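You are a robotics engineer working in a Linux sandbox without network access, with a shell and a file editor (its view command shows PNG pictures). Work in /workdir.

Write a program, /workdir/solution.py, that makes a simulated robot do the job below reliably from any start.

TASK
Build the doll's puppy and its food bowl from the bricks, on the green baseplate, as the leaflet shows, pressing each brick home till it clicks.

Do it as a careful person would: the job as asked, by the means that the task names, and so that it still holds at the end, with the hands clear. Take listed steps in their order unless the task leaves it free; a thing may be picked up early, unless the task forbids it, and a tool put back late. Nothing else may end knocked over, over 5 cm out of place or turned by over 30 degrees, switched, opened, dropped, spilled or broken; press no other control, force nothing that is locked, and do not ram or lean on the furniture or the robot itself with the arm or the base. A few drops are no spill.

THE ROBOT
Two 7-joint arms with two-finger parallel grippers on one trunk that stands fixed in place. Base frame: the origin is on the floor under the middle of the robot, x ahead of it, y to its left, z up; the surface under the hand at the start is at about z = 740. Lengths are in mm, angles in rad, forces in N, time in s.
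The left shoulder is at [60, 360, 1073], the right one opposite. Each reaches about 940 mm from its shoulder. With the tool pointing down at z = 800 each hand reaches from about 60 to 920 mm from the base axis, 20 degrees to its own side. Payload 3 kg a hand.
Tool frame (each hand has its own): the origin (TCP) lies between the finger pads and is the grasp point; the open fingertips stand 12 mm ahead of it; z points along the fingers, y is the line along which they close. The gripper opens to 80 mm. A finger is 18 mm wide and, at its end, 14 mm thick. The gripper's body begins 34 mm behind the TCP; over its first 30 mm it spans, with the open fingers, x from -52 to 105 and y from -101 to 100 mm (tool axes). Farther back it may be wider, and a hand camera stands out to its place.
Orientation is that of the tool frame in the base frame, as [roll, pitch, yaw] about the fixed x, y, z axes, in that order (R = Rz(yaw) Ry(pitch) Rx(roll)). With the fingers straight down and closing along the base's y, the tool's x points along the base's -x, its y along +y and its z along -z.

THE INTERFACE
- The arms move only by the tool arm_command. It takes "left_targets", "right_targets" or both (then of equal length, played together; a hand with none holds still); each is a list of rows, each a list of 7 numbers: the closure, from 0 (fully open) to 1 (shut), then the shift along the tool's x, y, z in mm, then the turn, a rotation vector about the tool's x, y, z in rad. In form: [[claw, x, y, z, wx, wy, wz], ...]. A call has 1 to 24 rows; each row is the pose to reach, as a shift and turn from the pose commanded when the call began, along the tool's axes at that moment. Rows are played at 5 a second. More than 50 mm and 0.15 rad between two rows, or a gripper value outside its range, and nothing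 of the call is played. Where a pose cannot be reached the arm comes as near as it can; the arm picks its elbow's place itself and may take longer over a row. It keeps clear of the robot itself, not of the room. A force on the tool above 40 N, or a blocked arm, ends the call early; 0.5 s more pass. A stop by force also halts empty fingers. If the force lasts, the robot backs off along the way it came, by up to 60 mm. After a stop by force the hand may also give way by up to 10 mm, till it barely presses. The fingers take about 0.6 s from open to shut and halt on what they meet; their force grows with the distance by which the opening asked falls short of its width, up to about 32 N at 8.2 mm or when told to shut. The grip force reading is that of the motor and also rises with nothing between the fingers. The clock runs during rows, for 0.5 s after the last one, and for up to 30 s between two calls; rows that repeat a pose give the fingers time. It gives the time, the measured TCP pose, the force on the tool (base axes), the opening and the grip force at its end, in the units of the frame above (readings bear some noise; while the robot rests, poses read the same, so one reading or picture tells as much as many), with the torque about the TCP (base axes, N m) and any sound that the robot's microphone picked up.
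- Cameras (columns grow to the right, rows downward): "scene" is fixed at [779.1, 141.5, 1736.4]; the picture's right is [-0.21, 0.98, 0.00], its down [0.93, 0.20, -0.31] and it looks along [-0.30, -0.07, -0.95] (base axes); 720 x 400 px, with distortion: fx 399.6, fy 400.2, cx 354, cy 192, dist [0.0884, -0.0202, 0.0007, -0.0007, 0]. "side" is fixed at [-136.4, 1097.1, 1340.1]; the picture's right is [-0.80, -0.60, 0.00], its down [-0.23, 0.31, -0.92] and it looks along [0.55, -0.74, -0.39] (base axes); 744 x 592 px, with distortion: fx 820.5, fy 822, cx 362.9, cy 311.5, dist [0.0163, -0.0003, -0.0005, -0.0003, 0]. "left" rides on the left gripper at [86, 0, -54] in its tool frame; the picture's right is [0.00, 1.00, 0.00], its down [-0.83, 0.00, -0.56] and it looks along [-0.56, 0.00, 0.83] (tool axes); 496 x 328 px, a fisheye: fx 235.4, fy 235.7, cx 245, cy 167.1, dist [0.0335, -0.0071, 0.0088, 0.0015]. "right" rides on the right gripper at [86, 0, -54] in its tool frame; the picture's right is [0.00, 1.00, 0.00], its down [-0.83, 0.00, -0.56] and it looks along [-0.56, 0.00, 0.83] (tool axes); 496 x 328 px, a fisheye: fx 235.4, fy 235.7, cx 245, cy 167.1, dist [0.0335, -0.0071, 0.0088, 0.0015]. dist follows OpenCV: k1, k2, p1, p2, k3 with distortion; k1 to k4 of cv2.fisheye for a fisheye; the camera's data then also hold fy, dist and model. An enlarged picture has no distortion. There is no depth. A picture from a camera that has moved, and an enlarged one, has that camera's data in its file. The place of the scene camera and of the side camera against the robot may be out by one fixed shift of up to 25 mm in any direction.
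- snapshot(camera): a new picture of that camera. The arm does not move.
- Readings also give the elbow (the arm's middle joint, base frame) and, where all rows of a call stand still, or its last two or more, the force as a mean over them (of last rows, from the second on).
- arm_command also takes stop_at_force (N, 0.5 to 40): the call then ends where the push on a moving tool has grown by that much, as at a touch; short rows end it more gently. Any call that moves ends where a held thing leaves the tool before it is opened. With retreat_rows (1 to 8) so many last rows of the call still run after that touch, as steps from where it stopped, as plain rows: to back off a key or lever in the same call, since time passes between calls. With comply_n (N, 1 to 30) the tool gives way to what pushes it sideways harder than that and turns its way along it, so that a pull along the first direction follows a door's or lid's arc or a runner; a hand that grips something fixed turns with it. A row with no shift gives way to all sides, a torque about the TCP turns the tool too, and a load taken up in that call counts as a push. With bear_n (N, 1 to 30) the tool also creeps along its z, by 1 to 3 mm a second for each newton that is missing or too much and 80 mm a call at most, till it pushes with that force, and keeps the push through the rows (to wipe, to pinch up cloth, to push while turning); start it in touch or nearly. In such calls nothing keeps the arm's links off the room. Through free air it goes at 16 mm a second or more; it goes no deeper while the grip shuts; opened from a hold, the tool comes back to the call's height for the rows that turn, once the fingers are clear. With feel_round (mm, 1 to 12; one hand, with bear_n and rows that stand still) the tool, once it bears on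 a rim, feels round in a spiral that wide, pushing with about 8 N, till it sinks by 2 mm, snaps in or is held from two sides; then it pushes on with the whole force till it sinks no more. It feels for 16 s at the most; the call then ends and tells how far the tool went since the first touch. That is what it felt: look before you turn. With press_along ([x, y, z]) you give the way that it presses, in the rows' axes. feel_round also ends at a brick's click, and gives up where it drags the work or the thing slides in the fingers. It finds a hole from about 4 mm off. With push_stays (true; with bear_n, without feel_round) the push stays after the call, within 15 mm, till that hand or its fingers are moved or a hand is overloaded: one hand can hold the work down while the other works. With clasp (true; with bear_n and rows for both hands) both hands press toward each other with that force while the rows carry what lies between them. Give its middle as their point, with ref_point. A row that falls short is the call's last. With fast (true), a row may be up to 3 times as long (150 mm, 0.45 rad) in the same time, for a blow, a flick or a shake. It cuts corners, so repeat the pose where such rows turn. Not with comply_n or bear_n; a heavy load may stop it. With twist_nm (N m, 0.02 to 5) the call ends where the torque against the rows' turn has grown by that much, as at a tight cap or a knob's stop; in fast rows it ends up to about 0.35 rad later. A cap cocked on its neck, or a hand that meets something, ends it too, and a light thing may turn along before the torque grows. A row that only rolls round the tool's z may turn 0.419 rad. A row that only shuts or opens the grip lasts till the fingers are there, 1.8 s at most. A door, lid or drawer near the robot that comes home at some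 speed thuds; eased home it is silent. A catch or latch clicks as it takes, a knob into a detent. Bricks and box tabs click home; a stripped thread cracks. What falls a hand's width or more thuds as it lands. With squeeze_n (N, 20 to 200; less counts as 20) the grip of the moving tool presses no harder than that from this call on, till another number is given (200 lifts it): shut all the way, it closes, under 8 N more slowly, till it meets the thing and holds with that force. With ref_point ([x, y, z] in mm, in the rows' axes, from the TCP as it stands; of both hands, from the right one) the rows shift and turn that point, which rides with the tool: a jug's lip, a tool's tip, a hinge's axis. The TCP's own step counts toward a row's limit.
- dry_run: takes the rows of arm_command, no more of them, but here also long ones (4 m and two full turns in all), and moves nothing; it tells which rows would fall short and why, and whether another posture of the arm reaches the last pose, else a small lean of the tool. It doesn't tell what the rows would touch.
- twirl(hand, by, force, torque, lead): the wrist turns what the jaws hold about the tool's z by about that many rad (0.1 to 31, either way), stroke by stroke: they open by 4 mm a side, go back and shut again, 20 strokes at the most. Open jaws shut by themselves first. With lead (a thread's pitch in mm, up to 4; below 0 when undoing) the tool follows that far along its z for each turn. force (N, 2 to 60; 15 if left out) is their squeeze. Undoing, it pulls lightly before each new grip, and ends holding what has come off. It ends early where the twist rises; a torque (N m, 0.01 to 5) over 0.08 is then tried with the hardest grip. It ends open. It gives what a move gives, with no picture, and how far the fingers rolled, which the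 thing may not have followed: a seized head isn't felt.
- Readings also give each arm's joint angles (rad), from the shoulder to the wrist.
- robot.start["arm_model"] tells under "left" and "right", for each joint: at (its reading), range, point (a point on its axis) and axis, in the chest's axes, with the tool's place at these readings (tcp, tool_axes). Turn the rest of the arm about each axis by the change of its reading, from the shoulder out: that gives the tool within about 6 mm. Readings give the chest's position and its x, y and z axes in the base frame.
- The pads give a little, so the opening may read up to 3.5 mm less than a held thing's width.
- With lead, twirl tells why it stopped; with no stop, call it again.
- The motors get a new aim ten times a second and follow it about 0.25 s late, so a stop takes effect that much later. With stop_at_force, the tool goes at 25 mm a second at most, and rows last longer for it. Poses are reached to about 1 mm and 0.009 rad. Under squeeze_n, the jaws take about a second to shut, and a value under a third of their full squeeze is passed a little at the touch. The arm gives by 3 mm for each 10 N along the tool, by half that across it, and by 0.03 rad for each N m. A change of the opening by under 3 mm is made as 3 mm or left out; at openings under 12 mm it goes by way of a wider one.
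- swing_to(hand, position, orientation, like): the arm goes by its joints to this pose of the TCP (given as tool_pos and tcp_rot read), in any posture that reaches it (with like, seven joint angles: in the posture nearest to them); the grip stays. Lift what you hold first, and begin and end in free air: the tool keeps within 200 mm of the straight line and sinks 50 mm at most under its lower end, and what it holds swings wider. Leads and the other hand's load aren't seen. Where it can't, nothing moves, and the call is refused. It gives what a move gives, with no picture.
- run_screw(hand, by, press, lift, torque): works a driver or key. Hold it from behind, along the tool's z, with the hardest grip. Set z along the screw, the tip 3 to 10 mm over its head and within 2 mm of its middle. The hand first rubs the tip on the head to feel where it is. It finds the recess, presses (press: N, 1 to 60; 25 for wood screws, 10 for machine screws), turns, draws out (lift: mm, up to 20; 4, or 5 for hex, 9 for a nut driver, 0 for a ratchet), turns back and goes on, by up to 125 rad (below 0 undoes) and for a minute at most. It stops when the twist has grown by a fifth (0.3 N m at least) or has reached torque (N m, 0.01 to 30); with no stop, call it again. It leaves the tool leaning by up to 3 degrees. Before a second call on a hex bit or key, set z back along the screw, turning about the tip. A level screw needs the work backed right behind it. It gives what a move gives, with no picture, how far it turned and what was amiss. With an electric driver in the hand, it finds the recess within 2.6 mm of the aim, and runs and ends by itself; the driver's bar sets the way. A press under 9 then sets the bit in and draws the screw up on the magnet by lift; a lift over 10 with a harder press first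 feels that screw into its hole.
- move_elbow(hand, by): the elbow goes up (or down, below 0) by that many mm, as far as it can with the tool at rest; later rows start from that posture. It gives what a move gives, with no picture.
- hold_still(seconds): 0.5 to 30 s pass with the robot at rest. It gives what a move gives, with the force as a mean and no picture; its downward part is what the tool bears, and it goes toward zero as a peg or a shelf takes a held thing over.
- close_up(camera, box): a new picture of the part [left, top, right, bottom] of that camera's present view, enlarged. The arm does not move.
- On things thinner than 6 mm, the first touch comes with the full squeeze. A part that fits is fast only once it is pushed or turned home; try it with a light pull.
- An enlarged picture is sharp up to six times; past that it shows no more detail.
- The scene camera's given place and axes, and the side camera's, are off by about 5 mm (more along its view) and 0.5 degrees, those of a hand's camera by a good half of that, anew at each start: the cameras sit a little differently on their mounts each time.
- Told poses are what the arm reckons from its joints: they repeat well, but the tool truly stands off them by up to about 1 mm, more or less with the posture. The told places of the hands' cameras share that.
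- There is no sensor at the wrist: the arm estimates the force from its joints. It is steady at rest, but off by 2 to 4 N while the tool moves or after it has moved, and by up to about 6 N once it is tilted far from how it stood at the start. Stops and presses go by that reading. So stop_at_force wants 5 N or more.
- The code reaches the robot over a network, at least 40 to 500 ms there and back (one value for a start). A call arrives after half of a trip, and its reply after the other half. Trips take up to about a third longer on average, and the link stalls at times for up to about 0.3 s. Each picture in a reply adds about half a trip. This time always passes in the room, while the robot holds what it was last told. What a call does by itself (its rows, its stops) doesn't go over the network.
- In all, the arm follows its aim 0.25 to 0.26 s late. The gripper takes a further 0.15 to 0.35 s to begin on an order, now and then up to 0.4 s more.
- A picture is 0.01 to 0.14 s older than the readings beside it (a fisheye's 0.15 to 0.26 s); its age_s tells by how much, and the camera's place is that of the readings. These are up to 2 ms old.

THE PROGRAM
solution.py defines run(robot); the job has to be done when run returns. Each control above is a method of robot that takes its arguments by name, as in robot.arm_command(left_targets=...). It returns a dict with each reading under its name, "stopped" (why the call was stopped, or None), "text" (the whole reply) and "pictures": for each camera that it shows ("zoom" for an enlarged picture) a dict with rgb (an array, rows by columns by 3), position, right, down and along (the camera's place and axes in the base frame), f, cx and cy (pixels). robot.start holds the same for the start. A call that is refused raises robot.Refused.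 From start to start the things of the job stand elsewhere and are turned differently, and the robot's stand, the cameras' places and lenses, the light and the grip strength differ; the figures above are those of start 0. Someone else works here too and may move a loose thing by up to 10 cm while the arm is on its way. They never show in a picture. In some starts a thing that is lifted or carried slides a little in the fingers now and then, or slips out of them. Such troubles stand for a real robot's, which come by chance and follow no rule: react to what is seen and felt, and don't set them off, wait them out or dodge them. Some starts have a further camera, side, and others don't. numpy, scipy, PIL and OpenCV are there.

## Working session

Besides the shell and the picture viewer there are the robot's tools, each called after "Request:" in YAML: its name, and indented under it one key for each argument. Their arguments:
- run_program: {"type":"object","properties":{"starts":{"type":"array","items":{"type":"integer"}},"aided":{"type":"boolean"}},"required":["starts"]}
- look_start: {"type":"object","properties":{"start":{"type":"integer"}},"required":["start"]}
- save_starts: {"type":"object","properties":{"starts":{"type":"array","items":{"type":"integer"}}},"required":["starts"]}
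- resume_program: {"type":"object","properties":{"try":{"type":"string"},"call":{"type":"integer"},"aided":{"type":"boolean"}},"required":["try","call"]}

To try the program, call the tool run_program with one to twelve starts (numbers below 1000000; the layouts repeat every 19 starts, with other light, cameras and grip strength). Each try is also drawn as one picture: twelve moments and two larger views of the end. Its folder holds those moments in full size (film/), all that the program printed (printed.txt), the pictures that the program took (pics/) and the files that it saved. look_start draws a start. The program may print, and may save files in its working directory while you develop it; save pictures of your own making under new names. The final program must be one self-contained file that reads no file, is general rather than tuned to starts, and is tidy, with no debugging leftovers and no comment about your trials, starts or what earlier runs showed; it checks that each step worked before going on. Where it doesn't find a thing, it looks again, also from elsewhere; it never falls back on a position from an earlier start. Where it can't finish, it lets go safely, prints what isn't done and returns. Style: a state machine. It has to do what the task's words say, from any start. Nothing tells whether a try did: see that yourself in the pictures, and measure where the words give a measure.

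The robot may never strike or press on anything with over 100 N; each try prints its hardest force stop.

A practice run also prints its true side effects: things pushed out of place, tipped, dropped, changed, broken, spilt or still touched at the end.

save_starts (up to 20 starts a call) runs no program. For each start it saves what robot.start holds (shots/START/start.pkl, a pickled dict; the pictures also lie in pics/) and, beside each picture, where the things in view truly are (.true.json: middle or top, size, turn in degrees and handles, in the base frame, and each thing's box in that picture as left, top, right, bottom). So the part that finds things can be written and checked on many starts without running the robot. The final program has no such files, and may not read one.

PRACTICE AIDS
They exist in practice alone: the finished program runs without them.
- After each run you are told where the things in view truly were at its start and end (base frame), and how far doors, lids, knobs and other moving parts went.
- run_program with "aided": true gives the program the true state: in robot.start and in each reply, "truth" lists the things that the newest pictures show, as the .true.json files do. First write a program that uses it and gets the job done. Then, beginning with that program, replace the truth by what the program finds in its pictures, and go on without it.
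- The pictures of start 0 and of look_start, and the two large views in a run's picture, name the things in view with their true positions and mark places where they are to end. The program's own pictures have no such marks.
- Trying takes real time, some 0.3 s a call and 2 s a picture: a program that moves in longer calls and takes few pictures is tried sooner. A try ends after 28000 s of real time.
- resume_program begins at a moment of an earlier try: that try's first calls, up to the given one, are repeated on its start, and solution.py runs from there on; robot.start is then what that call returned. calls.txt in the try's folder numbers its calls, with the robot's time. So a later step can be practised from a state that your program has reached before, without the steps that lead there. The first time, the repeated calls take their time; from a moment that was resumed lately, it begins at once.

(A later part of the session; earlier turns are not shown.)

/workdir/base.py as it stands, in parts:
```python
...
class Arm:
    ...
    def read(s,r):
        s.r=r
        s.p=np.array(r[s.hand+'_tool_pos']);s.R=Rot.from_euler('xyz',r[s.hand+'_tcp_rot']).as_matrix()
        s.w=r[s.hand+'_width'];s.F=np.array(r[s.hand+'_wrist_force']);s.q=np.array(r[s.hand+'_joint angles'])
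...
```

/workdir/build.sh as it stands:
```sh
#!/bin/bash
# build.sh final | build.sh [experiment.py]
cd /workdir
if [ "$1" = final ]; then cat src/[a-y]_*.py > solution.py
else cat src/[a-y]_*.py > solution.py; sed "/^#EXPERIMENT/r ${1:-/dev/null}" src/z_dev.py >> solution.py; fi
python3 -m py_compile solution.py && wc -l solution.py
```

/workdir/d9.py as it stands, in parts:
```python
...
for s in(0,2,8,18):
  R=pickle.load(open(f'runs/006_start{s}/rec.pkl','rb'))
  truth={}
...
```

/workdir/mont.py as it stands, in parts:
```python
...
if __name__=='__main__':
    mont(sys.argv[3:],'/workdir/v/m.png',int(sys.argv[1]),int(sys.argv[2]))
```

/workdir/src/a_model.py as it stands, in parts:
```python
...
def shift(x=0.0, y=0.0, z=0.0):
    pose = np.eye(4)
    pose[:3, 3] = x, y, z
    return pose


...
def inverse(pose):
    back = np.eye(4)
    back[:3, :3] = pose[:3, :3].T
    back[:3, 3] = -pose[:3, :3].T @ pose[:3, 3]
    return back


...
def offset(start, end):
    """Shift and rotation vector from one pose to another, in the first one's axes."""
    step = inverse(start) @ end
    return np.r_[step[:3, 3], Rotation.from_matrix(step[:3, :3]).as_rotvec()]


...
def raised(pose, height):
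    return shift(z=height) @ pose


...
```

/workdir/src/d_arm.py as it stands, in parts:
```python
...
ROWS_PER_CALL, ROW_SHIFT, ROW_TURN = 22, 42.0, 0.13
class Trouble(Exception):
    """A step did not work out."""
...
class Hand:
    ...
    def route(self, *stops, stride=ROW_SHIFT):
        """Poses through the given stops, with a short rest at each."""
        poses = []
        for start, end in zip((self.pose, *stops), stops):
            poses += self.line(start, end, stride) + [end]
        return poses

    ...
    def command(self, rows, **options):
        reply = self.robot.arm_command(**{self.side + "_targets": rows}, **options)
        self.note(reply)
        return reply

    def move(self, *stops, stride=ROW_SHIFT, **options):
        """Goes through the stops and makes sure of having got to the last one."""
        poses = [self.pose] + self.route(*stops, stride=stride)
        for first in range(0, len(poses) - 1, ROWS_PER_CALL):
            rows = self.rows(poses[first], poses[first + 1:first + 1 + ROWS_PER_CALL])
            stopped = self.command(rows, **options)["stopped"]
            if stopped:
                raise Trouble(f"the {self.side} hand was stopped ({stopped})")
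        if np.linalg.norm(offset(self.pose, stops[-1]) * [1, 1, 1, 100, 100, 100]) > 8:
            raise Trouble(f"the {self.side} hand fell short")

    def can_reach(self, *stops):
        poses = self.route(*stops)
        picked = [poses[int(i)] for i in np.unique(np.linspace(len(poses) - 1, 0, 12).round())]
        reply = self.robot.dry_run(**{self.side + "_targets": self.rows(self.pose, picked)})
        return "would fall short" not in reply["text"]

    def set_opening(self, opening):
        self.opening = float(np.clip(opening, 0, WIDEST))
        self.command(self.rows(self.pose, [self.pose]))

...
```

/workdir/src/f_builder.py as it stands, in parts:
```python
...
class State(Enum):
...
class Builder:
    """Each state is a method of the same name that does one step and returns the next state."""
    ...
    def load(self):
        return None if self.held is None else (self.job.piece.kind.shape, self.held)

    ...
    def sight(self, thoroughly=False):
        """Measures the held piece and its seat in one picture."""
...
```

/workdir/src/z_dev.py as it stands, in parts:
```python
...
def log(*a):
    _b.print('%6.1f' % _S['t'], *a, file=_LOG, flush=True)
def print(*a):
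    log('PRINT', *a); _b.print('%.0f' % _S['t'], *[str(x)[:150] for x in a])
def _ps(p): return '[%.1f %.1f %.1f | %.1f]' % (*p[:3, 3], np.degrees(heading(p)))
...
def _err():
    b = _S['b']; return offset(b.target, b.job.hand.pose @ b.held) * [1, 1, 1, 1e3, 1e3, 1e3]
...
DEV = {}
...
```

```bash
cd /workdir; python3 - <<'E'
s=open('src/d_arm.py').read()
i=s.index('    def move(self');j=s.index('    def can_reach')
s=s[:i]+'''    def follow(self, poses, **options):
        poses = [self.pose] + poses
        for first in range(0, len(poses) - 1, ROWS_PER_CALL):
            rows = self.rows(poses[first], poses[first + 1:first + 1 + ROWS_PER_CALL])
            stopped = self.command(rows, **options)["stopped"]
            if stopped:
                raise Trouble(f"the {self.side} hand was stopped ({stopped})")

    def move(self, *stops, stride=ROW_SHIFT, **options):
        """Goes through the stops and makes sure of having got to the last one."""
        self.follow(self.route(*stops, stride=stride), **options)
        if self.misses(stops[-1]):
            self.follow(self.route(stops[-1]), stop_at_force=10)
        if self.misses(stops[-1]):
            raise Trouble(f"the {self.side} hand fell short")

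    def misses(self, pose):
        return np.linalg.norm(offset(self.pose, pose) * [1, 1, 1, 100, 100, 100]) > 5

'''+s[j:]
open('src/d_arm.py','w').write(s)
E
cat > x1.py <<'E'
DEV.update(troubles=1)
def _press(b):
    h=b.job.hand;rng=np.random.default_rng(len(b.table.built))
    def at(dx,dy,g): return b.target@shift(dx,dy,g)@inverse(b.held)
    R=[]
    for k in range(36):
        d=rng.normal(size=2);d*=rng.uniform(0,1)**.7/np.linalg.norm(d)
        h.follow(h.route(at(*d,14),at(*d,7.5),stride=4));
        if k%3==0: b.sight()
        e0=_err()
        h.follow(h.route(at(*d,2.6),stride=2));e=_err()
        log('TOUCH',d,e0,e,'IN' if e[2]<3.7 else 'out')
    for k in range(12):
        d=rng.normal(size=2);d*=(.7,1.0,1.4)[k%3]/np.linalg.norm(d)
        h.follow(h.route(at(*d,14),at(*d,7.5),stride=4));t0=b.target;b.sight();log('   DRAG',offset(t0,b.target)*[1,1,1,1e3,1e3,1e3])
        h.follow(h.route(at(*d,2.6),stride=2));e0=_err()
        if k<9:
            n=22;P=[at(*(d+r*np.array([np.cos(i*1.05),np.sin(i*1.05)])),2.6) for i,r in enumerate(np.r_[np.linspace(.6,2.,15),np.linspace(1.7,0,7)])]
            h.follow(P)
        else:
            r=h.command(h.rows(h.pose,[h.pose]*5),bear_n=8,feel_round=2);log(r['text'][-400:].replace('\n',' | '))
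            h.move(raised(h.pose,1))
        e=_err();log('SPIRAL',k,d,e0,e,'IN' if e[2]<3.7 else 'out')
    h.follow(h.route(at(0,0,14),at(0,0,7.5),stride=4));t0=b.target;b.sight();log('   DRAG',offset(t0,b.target)*[1,1,1,1e3,1e3,1e3])
    h.set_opening(45);b.held=None;h.move(raised(h.pose,40))
    return State.FINISH
Builder.press=_press
_b_print=print
def print(*a):
    if 'not done' not in a[0]: _b_print(*a)
E
sed -i "s/^    log('PRINT', \*a); _b.print/    log('PRINT', *a)\n    if 'not done' not in str(a[0]): _b.print/" src/z_dev.py; ./build.sh x1.py
```

```text
1538 solution.py
```

Request:
run_program:
  starts: [0]
  aided: true

```text
start 0: the program ran to its end; ended at 92 s after 66 calls; force stops 0; side effects: puppy is still touched; picture: runs/009_start0/film.png
truly, at the start (base frame, mm): green base plate middle [515.0, -1.0, 745.0], turned -92.0 degrees; white two-by-two brick middle [478.0, -201.0, 752.0], turned -103.0 degrees; white two-by-two brick middle [554.0, 225.0, 752.0], turned -82.0 degrees; orange two-by-two brick middle [575.0, 158.0, 752.0], turned 146.0 degrees; orange two-by-two brick middle [628.0, -25.0, 752.0], turned 45.0 degrees; blue two-by-two brick middle [697.0, 10.0, 752.0], turned 172.0 degrees; yellow two-by-two building tile middle [678.0, -105.0, 743.0], turned 102.0 degrees; white two-by-six building plate middle [660.0, 362.0, 745.0], turned -41.0 degrees; orange two-by-four brick middle [568.0, -157.0, 752.0], turned 1.0 degrees; white two-by-two brick middle [426.0, -96.0, 752.0], turned -166.0 degrees; brown two-by-two building tile middle [531.0, 363.0, 743.0], turned 177.0 degrees; orange two-by-two sloped brick middle [515.0, 283.0, 752.0], turned -138.0 degrees; red two-by-two building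 plate middle [400.0, 18.0, 745.0], turned -73.0 degrees; white two-by-three brick middle [708.0, 95.0, 752.0], turned -91.0 degrees; orange two-by-four building plate middle [453.0, 204.0, 745.0], turned -159.0 degrees; black one-by-two building tile middle [712.0, 473.0, 743.0], turned 57.0 degrees
truly, at the end (base frame, mm): green base plate middle [381.0, -452.0, 1020.0], turned 90.0 degrees; white two-by-two brick middle [478.0, -201.0, 752.0], turned -103.0 degrees; white two-by-two brick middle [554.0, 225.0, 752.0], turned -82.0 degrees; orange two-by-two brick middle [575.0, 158.0, 752.0], turned 146.0 degrees; orange two-by-two brick middle [628.0, -25.0, 752.0], turned 45.0 degrees; blue two-by-two brick middle [697.0, 10.0, 752.0], turned 172.0 degrees; yellow two-by-two building tile middle [678.0, -105.0, 743.0], turned 102.0 degrees; white two-by-six building plate middle [660.0, 362.0, 745.0], turned -41.0 degrees; orange two-by-four brick middle [568.0, -157.0, 752.0], turned 1.0 degrees; white two-by-two brick middle [381.0, -500.0, 1038.0], turned -180.0 degrees; brown two-by-two building tile middle [531.0, 363.0, 743.0], turned 177.0 degrees; orange two-by-two sloped brick middle [515.0, 283.0, 752.0], turned -138.0 degrees; red two-by-two building plate middle [400.0, 18.0, 745.0], turned -73.0 degrees; white two-by-three brick middle [708.0, 95.0, 752.0], turned -91.0 degrees; orange two-by-four building plate middle [453.0, 204.0, 745.0], turned -159.0 degrees; black one-by-two building tile middle [712.0, 473.0, 743.0], turned 57.0 degrees
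61 press: the white 2x2 brick is not in the fingers as it should be
82 approach: the white 2x2 brick is not in the fingers as it should be
built 0 troubles 2 real 103
```

```bash
cd /workdir; f=$(ls -d runs/* | tail -1)/log.txt; grep TOUCH $f | cut -c14- | sort -k1,1 | awk '{print}' | sed 's/  */ /g' | sort -t' ' -k99 | grep IN; grep TOUCH $f | cut -c14- | sed 's/  */ /g' | grep out; grep "SPIRAL\|DRAG\|feel\|PRINT" $f | sed 's/  */ /g'| cut -c1-420
```

```text
 61.4 PRINT press: the white 2x2 brick is not in the fingers as it should be
 82.1 PRINT approach: the white 2x2 brick is not in the fingers as it should be
```

```bash
cd /workdir; grep -v "^ *[0-9.]* \{9\}" runs/009_start0/log.txt | sed -n 26,50p | cut -c1-230
cat > show.py <<'E'
import pickle,sys,glob,cv2,numpy as np
d=glob.glob('/workdir/runs/'+sys.argv[1]+'*')[0]
R=pickle.load(open(d+'/rec.pkl','rb'))['rec']
ims=[]
k=float(sys.argv[2])
for a in sys.argv[3:]:
    raw=a.endswith('r');r=R[int(a.rstrip('r'))];im=cv2.imdecode(r['jpg'],1)
    im=cv2.convertScaleAbs(cv2.resize(im,None,fx=k,fy=k,interpolation=cv2.INTER_CUBIC),alpha=1.2)
    fits=r['fits'] if r['state']!='fetch' else sorted(r['fits'],key=lambda f:-f[0])[:1]
    for n,(s,px,p) in enumerate([] if raw else fits):
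        for u in px.astype(float): cv2.circle(im,tuple(int(round(((x+.5)*k-.5)*16)) for x in u),12,[(0,255,255),(255,0,255),(0,255,0),(255,255,0)][n%4],-1,cv2.LINE_AA,4)
    cv2.putText(im,'%s %s '%(a,r['state'])+' '.join('%.2f'%f[0] for f in fits),(4,16),0,.55,(255,255,0),1,cv2.LINE_AA);ims.append(im)
cols=min(len(ims),int(2000//(496*k)))
h=max(i.shape[0] for i in ims);w=max(i.shape[1] for i in ims)
o=np.zeros((h*((len(ims)+cols-1)//cols),w*cols,3),np.uint8)
for n,i in enumerate(ims): o[h*(n//cols):h*(n//cols)+i.shape[0],w*(n%cols):w*(n%cols)+i.shape[1]]=i
cv2.imwrite('/workdir/v/m.png',o[...,::-1])
E
python3 show.py 009_start0 1 29 30 31 32
```

```text
  56.4    cmd r 7 {} [516.5 47.4 795.1 | 178.6] F [-0.3, -0.7, 0.1] w 31.0
  56.4       pic 29 support 0.60 1513
  56.4       pic 30 support 0.71 179
  56.4       pic 30 support 0.77 579
  56.4    sight err [ 0.07 -0.17 30.53 12.72 -7.14  3.23] held [ 0.04  0.23  0.22  3.55  3.23 -1.68] seat [ 0.14  0.01 -0.11  0.86 -0.17  1.58]
  56.4 ALIGN (real 64)
  59.2    cmd r 6 {} [516.5 47.8 772.4 | 178.6] F [-1.2, 0.2, -0.5] w 31.0
  59.2       pic 31 support 0.75 177
  59.2       pic 31 support 0.85 323
  59.2    sight err [-0.11 -0.22  8.11  3.8   0.23  1.31] held [ 0.07  0.42  0.32  4.99  2.55 -3.03] seat [-0.17  0.04 -0.29  1.2  -1.26  2.18]
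  59.2 PRESS (real 66)
  61.4    cmd r 6 {} [517.3 48.1 777.0 | 178.1] F [-2.5, -3.3, 6.4] w 30.4
  61.4       pic 32 support 0.20 177
  61.4 PRINT press: the white 2x2 brick is not in the fingers as it should be
  61.4 RECOVER (real 69)
  64.1    cmd r 2 {} [517.4 47.7 806.8 | 178.2] F [-1.1, -0.8, -2.4] w 30.4
  65.2    cmd r 2 {'stop_at_force': 10} [517.0 47.4 812.7 | 178.2] F [-1.2, -1.0, -4.3] w 30.4
  70.3    cmd r 22 {} [492.7 -18.3 1058.8 | 71.6] F [-0.7, 0.4, -3.1] w 24.4
  73.3    cmd r 11 {} [477.0 -63.1 1059.7 | 0.2] F [-1.1, 1.4, -2.0] w 24.4
  73.3    stock [515.6 -0.6 740.0 | -91.7] missing ['white 2x2 brick', 'orange 2x2 brick', 'yellow 2x2 tile', 'brown 1x2 brick'] 15
  73.3 APPROACH (real 85)
  80.2    cmd r 22 {} [512.2 34.9 832.7 | 156.9] F [-2.9, -0.4, 0.0] w 24.4
  82.1    cmd r 6 {} [517.5 46.9 794.2 | 177.9] F [-2.2, -0.4, -1.2] w 24.4
  82.1       pic 37 support 0.34 1486
  82.1       pic 38 support 0.28 182
```

View /workdir/v/m.png

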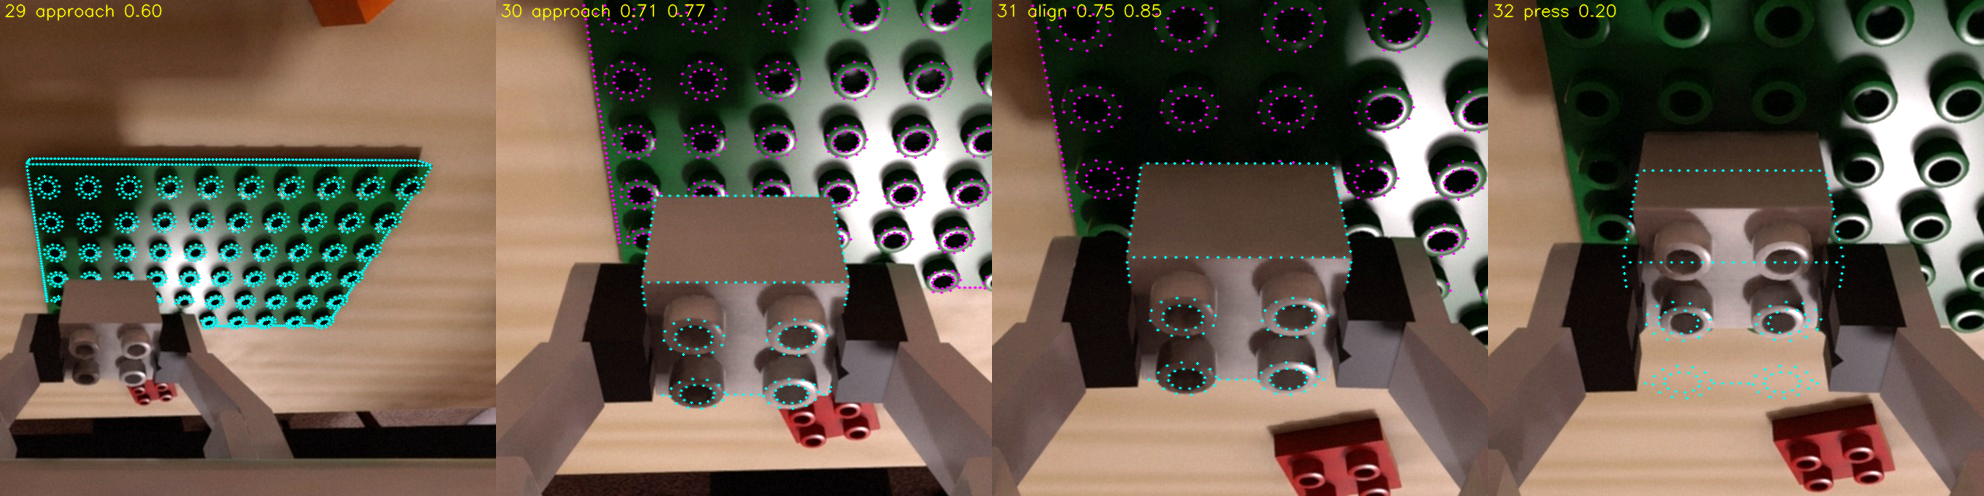

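Request:
run_program:
  starts: [2]
  aided: true

```text
start 2: the program ran to its end; ended at 297 s after 188 calls; force stops 0; side effects: puppy is still touched; picture: runs/010_start2/film.png
truly, at the start (base frame, mm): green base plate middle [711.0, 8.0, 745.0], turned -90.0 degrees; white two-by-two brick middle [771.0, -171.0, 752.0], turned 79.0 degrees; white two-by-two brick middle [856.0, 62.0, 752.0], turned 59.0 degrees; orange two-by-two brick middle [536.0, 121.0, 752.0], turned -6.0 degrees; orange two-by-two brick middle [645.0, -354.0, 752.0], turned 25.0 degrees; blue two-by-two brick middle [781.0, 398.0, 752.0], turned 140.0 degrees; yellow two-by-two building tile middle [667.0, -114.0, 743.0], turned 8.0 degrees; white two-by-six building plate middle [717.0, 308.0, 745.0], turned 63.0 degrees; orange two-by-four brick middle [587.0, -282.0, 752.0], turned 122.0 degrees; white two-by-two brick middle [861.0, -340.0, 752.0], turned 163.0 degrees; brown two-by-two building tile middle [590.0, 309.0, 743.0], turned 139.0 degrees; orange two-by-two sloped brick middle [802.0, 146.0, 752.0], turned 32.0 degrees; red two-by-two building plate middle [608.0, -53.0, 745.0], turned 5.0 degrees; white two-by-three brick middle [539.0, 38.0, 752.0], turned -88.0 degrees; orange two-by-four building plate middle [835.0, -36.0, 745.0], turned 29.0 degrees; black one-by-two building tile middle [617.0, 211.0, 743.0], turned -18.0 degrees
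truly, at the end (base frame, mm): green base plate middle [381.0, -453.0, 1041.0], turned 90.0 degrees; white two-by-two brick middle [381.0, -501.0, 1055.0], turned 0.0 degrees; white two-by-two brick middle [856.0, 62.0, 752.0], turned 59.0 degrees; orange two-by-two brick middle [536.0, 121.0, 752.0], turned -6.0 degrees; orange two-by-two brick middle [645.0, -354.0, 752.0], turned 25.0 degrees; blue two-by-two brick middle [781.0, 398.0, 752.0], turned 140.0 degrees; yellow two-by-two building tile middle [667.0, -114.0, 743.0], turned 8.0 degrees; white two-by-six building plate middle [717.0, 308.0, 745.0], turned 63.0 degrees; orange two-by-four brick middle [587.0, -282.0, 752.0], turned 122.0 degrees; white two-by-two brick middle [861.0, -340.0, 752.0], turned 163.0 degrees; brown two-by-two building tile middle [590.0, 309.0, 743.0], turned 139.0 degrees; orange two-by-two sloped brick middle [802.0, 146.0, 752.0], turned 32.0 degrees; red two-by-two building plate middle [608.0, -53.0, 745.0], turned 5.0 degrees; white two-by-three brick middle [539.0, 38.0, 752.0], turned -88.0 degrees; orange two-by-four building plate middle [835.0, -36.0, 745.0], turned 29.0 degrees; black one-by-two building tile middle [617.0, 211.0, 743.0], turned -18.0 degrees
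268 press: the puppy is not where it was
288 approach: the baseplate is not where it was
built 0 troubles 2 real 324
```

```bash
cd /workdir; f=$(ls -d runs/* | tail -1)/log.txt; grep TOUCH $f | cut -c14- | sed 's/  */ /g' | grep IN; grep TOUCH $f | cut -c14- | sed 's/  */ /g' | grep out; grep "SPIRAL\|DRAG\|feel\|PRINT" $f | grep -v "not done"| sed 's/  */ /g'| cut -c1-420
```

```text
[ 0.07 -0.08] [-0.32 0.31 8.09 -2.85 4.17 1.04] [-0.77 0.31 3.29 -2.84 6.17 1.02] IN
[-0.01 -0.01] [ 1.06 0.07 5.37 -5.65 -2.93 0.23] [-0.44 0.26 3.27 -0.6 7.24 1.19] IN
[-0.8 -0.08] [-0.96 -0.87 7.87 3.36 -0.97 0.19] [-0.68 0.23 3.37 3.36 -0.97 0.19] IN
[-0.52 -0.39] [-0.64 0.06 6.77 -5.68 -2.9 -7.77] [-0.28 -0.77 3.27 3.37 -0.96 1.19] IN
[0.03 0.08] [ 0.63 -0.92 6.14 2.37 -0.83 1.22] [-0.21 -0.19 3.45 -6.6 6.2 0.21] IN
[ 0.66 -0.32] [ 0.74 -0.61 7.04 2.37 -0.83 1.22] [ 0.62 0.09 3.14 2.37 -0.83 1.22] IN
[0.99 0.1 ] [ 0.77 0.35 7.24 -4.64 -2.81 1.25] [ 1.32 0.33 3.34 4.37 -0.84 0.21] IN
[-0.66 -0.33] [ 0.15 -0.65 6.87 -0.63 3.98 -3.79] [ 0.04 -0.05 3.37 -0.63 3.98 -3.79] IN
[ 0.35 -0.29] [ 0.52 -1.55 6.29 1.17 -2.11 2.42] [-0.17 0.41 3.39 -0.81 6.9 2.4 ] IN
[0.45 0.26] [ 0.5 -0.05 5.99 1.13 -2.11 -6.58] [ 0.5 -0.05 3.49 1.16 -2.11 0.42] IN
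[-0.15 0.7 ] [-0.82 -0.16 5.82 -1.98 -4.82 2.03] [-0.89 1.02 3.02 -2.95 4.18 2.01] IN
[0.68 0.5 ] [ 1.21 0.94 7.22 -2.95 4.18 2.01] [ 0.2 0.29 3.02 6.03 -0.89 -7.99] IN
[-0.14 -0. ] [ 0.28 -0.37 7.42 -2.98 -4.82 2.03] [-0.12 -0.36 2.22 3.06 6.16 0.02] IN
[-0.55 0.17] [-0.31 -0.23 8.61 -1.88 -3.74 1.61] [-0.52 -0.03 2.91 -1.88 -3.74 1.61] IN
[-0.63 0.42] [ 1.55 -0.55 7.08 -5.07 2.5 3.13] [-0.81 0.13 3.28 5.91 -5.53 2.12] IN
[-0.95 0.02] [-0.6 -0.47 5.98 -5.09 -0.49 -5.86] [-0.75 0.3 3.48 3.93 1.48 3.13] IN
[ 0.52 -0.32] [ 0.59 -1.35 6.36 2.09 -3.66 1.14] [ 0.03 0.65 3.36 2.09 -1.66 -0.87] IN
[-0.26 -0.74] [-0.45 -0.99 5.95 -0.43 5.76 2.63] [-0.2 -0.7 3.05 -6.49 -3.19 -6.31] IN
[-0.02 0.05] [ 1.08 -1.53 6.14 -1.41 -2.32 -5.31] [-1.08 0.58 3.04 -0.37 -0.34 3.68] IN
[ 0.18 -0.92] [ 0.62 -1.35 6.39 -0.87 -2.84 1.08] [ 0.41 -0.75 4.29 -0.87 -2.84 1.08] out
[0.53 0.38] [ 0.57 -0.12 5.99 6.14 -0.87 2.04] [ 0.05 1.45 4.09 -0.87 -0.84 -0.93] out
[-0.24 -0.05] [-0.18 -0.12 6.17 1.36 -5.02 4.24] [-0.53 0.38 4.07 1.36 -3.02 4.23] out
[0.41 0.16] [ 0.31 -0.13 5.77 0.38 5.98 -4.8 ] [ 0.13 0.1 3.87 2.37 -1.02 4.22] out
[-0.94 -0.19] [ 1.04 -0.74 6.49 -8.89 -4.04 -6.52] [-1.04 0.74 4.09 1.16 -0.11 0.42] out
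[ 0.06 -0.11] [-0.12 -0.68 6.71 6.15 7.24 1.59] [-0.26 0.29 3.81 -0.87 -1.74 1.6 ] out
[-0.07 -0.17] [ 0.39 -0.74 5.91 -2.88 -3.74 1.62] [-0.39 0.54 3.81 2.15 5.24 -6.41] out
[0.38 0.32] [ 0.07 0.54 6.58 -5.08 0.51 -4.86] [-0.09 0.8 4.08 3.93 3.48 3.12] out
[0.3 0.95] [0.91 0.33 7.16 1.12 5.35 1.11] [ 0.43 1.05 4.06 2.1 -1.66 1.13] out
[-0.48 0.67] [-0.71 0.47 5.87 -6.95 -4.6 -7.81] [-0.7 0.66 3.96 3.12 5.34 1.11] out
[0.84 0.08] [ 0.91 0.26 6.14 1.55 -3.24 2.65] [ 0.76 0.36 4.04 1.56 -1.24 2.64] out
[0.59 0.54] [ 0.71 0.44 6.94 0.55 -3.24 2.65] [ 0.29 0.92 3.84 -0.42 7.76 2.62] out
[ 0.94 -0.26] [ 1.25 -1.11 7.94 -0.37 -0.34 3.68] [ 0.99 0.25 3.84 2.61 1.65 -5.33] out
[0.22 0.9 ] [ 0.73 1.01 6.34 0.63 -0.34 3.67] [-0.12 1.3 3.74 0.61 1.66 -5.33] out
[-0.14 -0.33] [-0.23 -1.25 5.65 -2.3 -0.18 3.56] [-0.38 0.29 3.85 -0.3 1.82 3.55] out
[0.18 0.35] [ 0.37 -0.64 6.45 -2.33 -0.16 -5.44] [-0.11 0.89 4.15 -0.31 -7.18 3.56] out
[-0.74 0.6 ] [-0.57 0.28 6.35 4.68 1.79 -5.46] [-0.68 0.93 3.95 -3.29 1.82 5.56] out
 176.5 DRAG [-0.19 -0.77 0.18 0.25 0.03 2.48]
 183.0 SPIRAL 0 [-0.53 0.46] [-1.12 0.67 3.76 6.9 3.7 2.67] [-0.12 0.96 3.76 0.9 3.71 2.68] out
 185.1 DRAG [ 0.03 -0.04 -0.17 -0.16 -0.09 2.58]
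 191.5 SPIRAL 1 [-0.99 0.17] [ 0.02 0.31 2.93 -4.88 -0.15 -1.96] [-1.01 -0.06 2.83 2.15 1.83 7.01] IN
 193.5 DRAG [-2.18 1.03 0.07 0.12 0.11 -2.94]
 200.2 SPIRAL 2 [-1.38 0.26] [-1.56 0.44 3.85 -0.12 -2.97 1.03] [-1.76 0.54 3.85 -0.12 -2.97 1.03] out
 202.2 DRAG [-0.33 0.61 -0.08 0.4 0.39 -1.54]
 208.6 SPIRAL 3 [-0.25 0.66] [-0.13 0.58 3.97 -4.58 2.92 -6.62] [-0.86 0.11 4.07 2.44 4.88 2.36] out
 210.6 DRAG [-0.33 -0.32 0.05 0.05 0.15 0.25]
 217.1 SPIRAL 4 [ 0.68 -0.74] [ 0.43 -0.93 3.12 -2.77 1.1 -2.76] [ 1.03 -0.52 3.12 -2.77 1.1 -2.76] IN
 219.1 DRAG [ 1.12 0.35 -0.02 0.06 -0.11 7.81]
 225.5 SPIRAL 5 [1.25 0.64] [ 0.68 0.47 3.23 5.65 -2.51 -1.72] [ 2.06 0.91 3.03 -2.35 -1.48 -4.68] IN
 227.6 DRAG [-0.84 1.09 -0.04 -0.37 -0.57 4.77]
 234.2 SPIRAL 6 [0.41 0.57] [ 0.96 1.26 3.92 7.92 7.29 -0.52] [-0.07 0.68 3.83 -2.11 -1.68 -0.47] out
 236.2 DRAG [ 1.66 -1.54 0.33 0.4 0.82 8.81]
 242.7 SPIRAL 7 [0.68 0.73] [ 0.18 0.85 3.71 -0.33 1.74 -2.22] [ 1.18 0.59 3.6 -2.33 1.75 -2.22] IN
 244.7 DRAG [ 0.57 -0.86 -0.11 0.23 -0.17 -0.38]
 251.1 SPIRAL 8 [ 0.07 -1.4 ] [ 0.09 -0.85 3.2 -0.27 -4.81 6.95] [ 0.3 -2. 2.8 -2.28 4.2 -2.07] IN
 253.2 DRAG [-1.09 -0.11 -0.21 -0.11 -0.12 -0.01]
 265.3 cmd r 5 {'bear_n': 8, 'feel_round': 2} [715.8 61.6 765.0 | -177.7] F [0.8, -1.7, 1.9] w 30.7 heard: click stopped in row 5 (right hand): it sank and bears again, or is held from two sides; the commanded pose is now the measured one
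 266.3 SPIRAL 9 [-0.12 -0.69] [-0.79 0.04 3.9 -2.41 5.06 -1.93] [-0.9 -0.36 0.8 -2.39 5.03 26.07] IN
 268.5 PRINT press: the puppy is not where it was
 287.6 PRINT approach: the baseplate is not where it was
```

```bash
cd /workdir; sed 's/  */ /g; s/ F \[.*//' runs/005_start0/printed.txt | cut -c1-110 | sed -n '1,22p;50,82p'
```

```text
 step [ 130.3 -106.7 -184.5] n 11 hold 0 err [ 0.2 -0.7 0. ] rot [ 3.74 3.86 -2.59]
 step [0. 0. 0.] n 1 hold 0 err [ 0. -0.4 -0.1] rot [1.74 3.73 2.41]
 step [0. 0. 0.] n 1 hold 5 err [ 0. -0.4 -0.1] rot [1.74 3.73 2.41]
 step [0. 0. 0.] n 1 hold 0 err [ 0. -0.4 -0.1] rot [1.74 3.73 2.41]
 step [ 0. 0. -50.] n 2 hold 0 err [ 0.2 -0.5 0.5] rot [1.74 3.73 2.41]
 step [0. 0. 0.] n 1 hold 0 err [ 0.1 -0.4 0.1] rot [1.74 3.73 2.41]
 step [0. 0. 0.] n 1 hold 10 err [ 0.2 -0.4 0.1] rot [1.74 3.73 2.41]
 step [0.3 0. 0. ] n 1 hold 0 err [-0.2 -0.4 0.1] rot [1.74 3.73 2.41]
 step [0.3 0. 0. ] n 1 hold 0 err [-0.4 -0.4 0.1] rot [1.74 3.73 2.41]
 step [0.3 0. 0. ] n 1 hold 0 err [ 0.2 -0.2 0.3] rot [1.74 3.73 2.41]
 step [0.3 0. 0. ] n 1 hold 0 err [-0.2 -0.1 0.1] rot [1.74 3.73 2.41]
 step [-0.3 0. 0. ] n 1 hold 0 err [ 0.1 -0.1 0.1] rot [1.74 3.73 2.41]
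 step [-0.3 0. 0. ] n 1 hold 0 err [ 0.4 -0.2 0.1] rot [1.74 3.73 2.41]
 step [-0.3 0. 0. ] n 1 hold 0 err [-0.4 -0.3 0.2] rot [1.74 3.73 2.41]
 step [-0.3 0. 0. ] n 1 hold 0 err [ 0.1 -0.3 0.3] rot [1.74 3.73 2.41]
 step [1. 0. 0.] n 1 hold 0 err [ 0.3 -0.1 0.5] rot [1.74 3.73 2.41]
 step [1. 0. 0.] n 1 hold 0 err [ 0.5 -0.8 0.3] rot [1.74 3.73 2.41]
 step [-1. 0. 0.] n 1 hold 0 err [-0.1 0. -0.1] rot [1.74 3.73 2.41]
 step [-1. 0. 0.] n 1 hold 0 err [ 0.1 -0.2 0.2] rot [1.74 3.73 2.41]
 step [3. 0. 0.] n 1 hold 0 err [ 0.5 -0.5 0.4] rot [1.74 3.73 2.41]
 step [-3. 0. 0.] n 1 hold 0 err [ 0.3 -0.4 0.1] rot [1.74 3.73 2.41]
 step [0. 0.3 0. ] n 1 hold 0 err [ 0.4 -0.7 0. ] rot [1.74 3.73 2.41]
 step [ 0. 0. 20.] n 1 hold 0 err [ 0. -0.2 -0.8] rot [1.74 3.73 2.41]
 step [ 0. 0. -10.] n 1 hold 0 err [ 0.2 -0.4 0.5] rot [1.88 1.73 2.41]
 step [ 0. 0. -5.] n 1 hold 0 err [ 0.1 -0.6 -0.1] rot [1.74 3.73 2.41]
 step [ 0. 0. -5.] n 1 hold 0 err [ 0.1 -0.4 0. ] rot [1.74 3.73 2.41]
 step [ 0. 0. 20.] n 1 hold 0 err [ 0.1 -0.6 -0.1] rot [1.74 3.73 2.41]
 step [ 0. 0. -10.] n 1 hold 0 err [ 0.3 -0.8 0.2] rot [1.74 3.73 2.41]
 step [ 0. 0. -5.] n 1 hold 0 err [ 0.1 -0.6 -0.2] rot [1.74 3.73 2.41]
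 step [ 0. 0. -5.] n 1 hold 0 err [ 0.2 -0.8 0.1] rot [1.74 3.73 2.41]
 step [ 0. 0. 20.] n 1 hold 0 err [-0.2 -0.5 0.1] rot [1.74 3.73 2.41]
 step [ 0. 0. -10.] n 1 hold 0 err [ 0. -0.5 0. ] rot [1.74 3.73 2.41]
 step [ 0. 0. -5.] n 1 hold 0 err [ 0.1 -0.7 0. ] rot [1.74 3.73 2.41]
 step [ 0. 0. -5.] n 1 hold 0 err [ 0.2 -0.7 0.4] rot [1.74 3.73 2.41]
 step [ 0. 0. 20.] n 1 hold 3 err [-0.2 -0.7 -0.5] rot [1.74 3.73 2.41]
 step [ 0. 0. -10.] n 5 hold 3 err [-0.3 -0.7 0.2] rot [1.74 3.73 2.41]
 step [ 0. 0. -5.] n 5 hold 3 err [-0.1 -0.9 0.4] rot [1.74 3.73 2.41]
 step [ 0. 0. -5.] n 5 hold 3 err [ 0.1 -0.8 0.6] rot [1.74 3.73 2.41]
 step [ 0. 0. 20.] n 1 hold 3 err [ 0. -1. 0.2] rot [1.74 3.73 2.41]
 step [ 0. 0. -10.] n 5 hold 3 err [ 0. -0.9 0.1] rot [1.74 3.73 2.41]
 step [ 0. 0. -5.] n 5 hold 3 err [ 0.1 -0.6 0.1] rot [1.74 3.73 2.41]
 step [ 0. 0. -5.] n 5 hold 3 err [-0.2 -0.7 0. ] rot [1.74 3.73 2.41]
yaw 0.005 step [0. 0. 0.] n 1 hold 0 err [-0.2 -0.7 0. ] rot [ 1.73 3.73 -2.59]
yaw 0.005 step [0. 0. 0.] n 1 hold 0 err [-0.3 -0.8 0. ] rot [1.7 3.74 1.41]
yaw 0.005 step [0. 0. 0.] n 1 hold 0 err [-0.2 -0.8 0. ] rot [ 1.69 3.75 -3.59]
yaw -0.005 step [0. 0. 0.] n 1 hold 0 err [-0.2 -0.8 0. ] rot [1.7 3.74 1.41]
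yaw -0.005 step [0. 0. 0.] n 1 hold 0 err [-0.2 -0.7 0.1] rot [ 1.73 3.73 -4.59]
yaw -0.005 step [0. 0. 0.] n 1 hold 0 err [-0.3 -0.8 0. ] rot [1.74 3.73 2.41]
yaw 0.020 step [0. 0. 0.] n 1 hold 0 err [-0.3 -0.8 0. ] rot [1.67 3.76 0.41]
yaw -0.020 step [0. 0. 0.] n 1 hold 0 err [-0.2 -0.8 0.1] rot [1.74 3.73 0.41]
..............................................................................................................
```

```bash
cd /workdir; python3 - <<'E'
import re,numpy as np
np.set_printoptions(precision=1,suppress=True,linewidth=200)
c=np.zeros(6)
for l in [l for l in open('runs/010_start2/log.txt') if 'TOUCH' in l][:22]:
    d,e0,e=[np.array(x.split(),float) for x in re.findall(r'\[([^\]]*)\]',l)]
    c=c+e0-np.r_[d,7.5,0,0,0];a=c.copy()
    c=c+e-np.r_[d,2.6,0,0,0]
    print(a,c,l.split()[-1])
E
```

```text
[-0.4  0.4  0.6 -2.9  4.2  1. ] [-1.2  0.8  1.3 -5.7 10.3  2.1] IN
[-0.8  0.3  0.2 -6.6  7.5  3.1] [-0.6  0.5  1.9 -7.4  4.7  4.2] out
[-0.5  0.   0.3 -1.3  3.8  6.3] [-1.   1.1  1.8 -2.2  3.   5.3] out
[ 0.1  1.2 -0.3 -7.8  0.   5.6] [-0.4  1.4  0.4 -8.4  7.3  6.8] IN
[-0.5  0.6  0.8 -5.1  6.3  6.9] [-0.4  1.   1.5 -1.7  5.3  7.1] IN
[-0.5  1.4  0.8 -7.4  2.4 -0.6] [-0.3  1.   1.5 -4.   1.5  0.6] IN
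[ 0.3  0.   0.1 -1.6  0.6  1.8] [ 0.1 -0.2  0.9 -8.2  6.8  2. ] IN
[ 0.2 -0.5  0.5 -5.9  6.   3.2] [ 0.1 -0.1  1.  -3.5  5.2  4.4] IN
[-0.1  0.1  0.8 -8.1  2.4  5.7] [ 0.2  0.4  1.5 -3.8  1.5  5.9] IN
[ 1.   0.   0.9 -4.4  5.5  2.1] [ 1.7  0.3  1.6 -5.   9.5 -1.7] IN
[ 1.8  0.2  0.3 -3.7  4.5  2.5] [ 1.5  0.7  1.8 -2.3  1.4  6.8] out
[ 1.4  0.4  0.1 -1.9  7.4  2. ] [1.1 0.3 1.3 0.5 6.4 6.2] out
[ 3.1 -0.2  0.3 -8.4  2.4 -0.3] [ 3.   0.7  1.8 -7.3  2.3  0.1] out
[ 3.2 -0.6  0.6 -6.1  0.1  2.5] [ 2.7  0.1  1.4 -6.9  7.   4.9] IN
[ 2.7 -0.2 -0.1 -5.8  4.9 -1.7] [ 2.8 -0.5  0.8 -4.6  2.8 -1.2] IN
[ 2.1 -1.3 -0.9 -6.6 -2.   0.8] [ 1.4 -1.  -0.5 -9.6  2.2  2.8] IN
[  1.9  -0.6  -0.8 -12.5   6.4   4.8] [ 1.4 -0.8 -0.4 -6.5  5.5 -3.2] IN
[ 1.8 -1.2 -0.4 -9.5  0.7 -1.2] [ 1.8 -1.5 -0.8 -6.4  6.8 -1.1] IN
[ 2.1 -1.9  0.3 -8.3  3.1  0.5] [  2.1  -2.1   0.6 -10.2  -0.7   2.1] IN
[ 1.9 -2.7 -0.2 -4.   6.6  3.7] [ 1.6 -2.3  1.  -4.9  4.8  5.3] out
[ 2.1 -2.9 -0.6 -7.8  1.1  6.9] [ 1.7 -2.1  0.6 -5.6  6.3  0.5] out
[  3.9  -3.1   0.2 -10.7   8.8   3.6] [ 3.7 -3.4  0.9 -4.8  3.3  5.7] IN
```

```bash
cd /workdir && ls && wc -l src/* && cat build.sh
```

```text
__pycache__
base.py
build.sh
d1.py
d10.py
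d11.py
d12.py
d2.py
d3.py
d4.py
d5.py
d6.py
d7.py
d8.py
d9.py
dv.py
e1.py
e2.py
e3.py
e4.py
e5.py
mont.py
pics
runs
shots
show.py
solution.py
src
start0
v
x0.py
x1.py
  269 src/a_model.py
  202 src/b_vision.py
  242 src/c_finding.py
  166 src/d_arm.py
  263 src/e_planning.py
  301 src/f_builder.py
   65 src/z_dev.py
 1508 total
#!/bin/bash
# build.sh final | build.sh [experiment.py]
cd /workdir
if [ "$1" = final ]; then cat src/[a-y]_*.py > solution.py
else cat src/[a-y]_*.py > solution.py; sed "/^#EXPERIMENT/r ${1:-/dev/null}" src/z_dev.py >> solution.py; fi
python3 -m py_compile solution.py && wc -l solution.py
```

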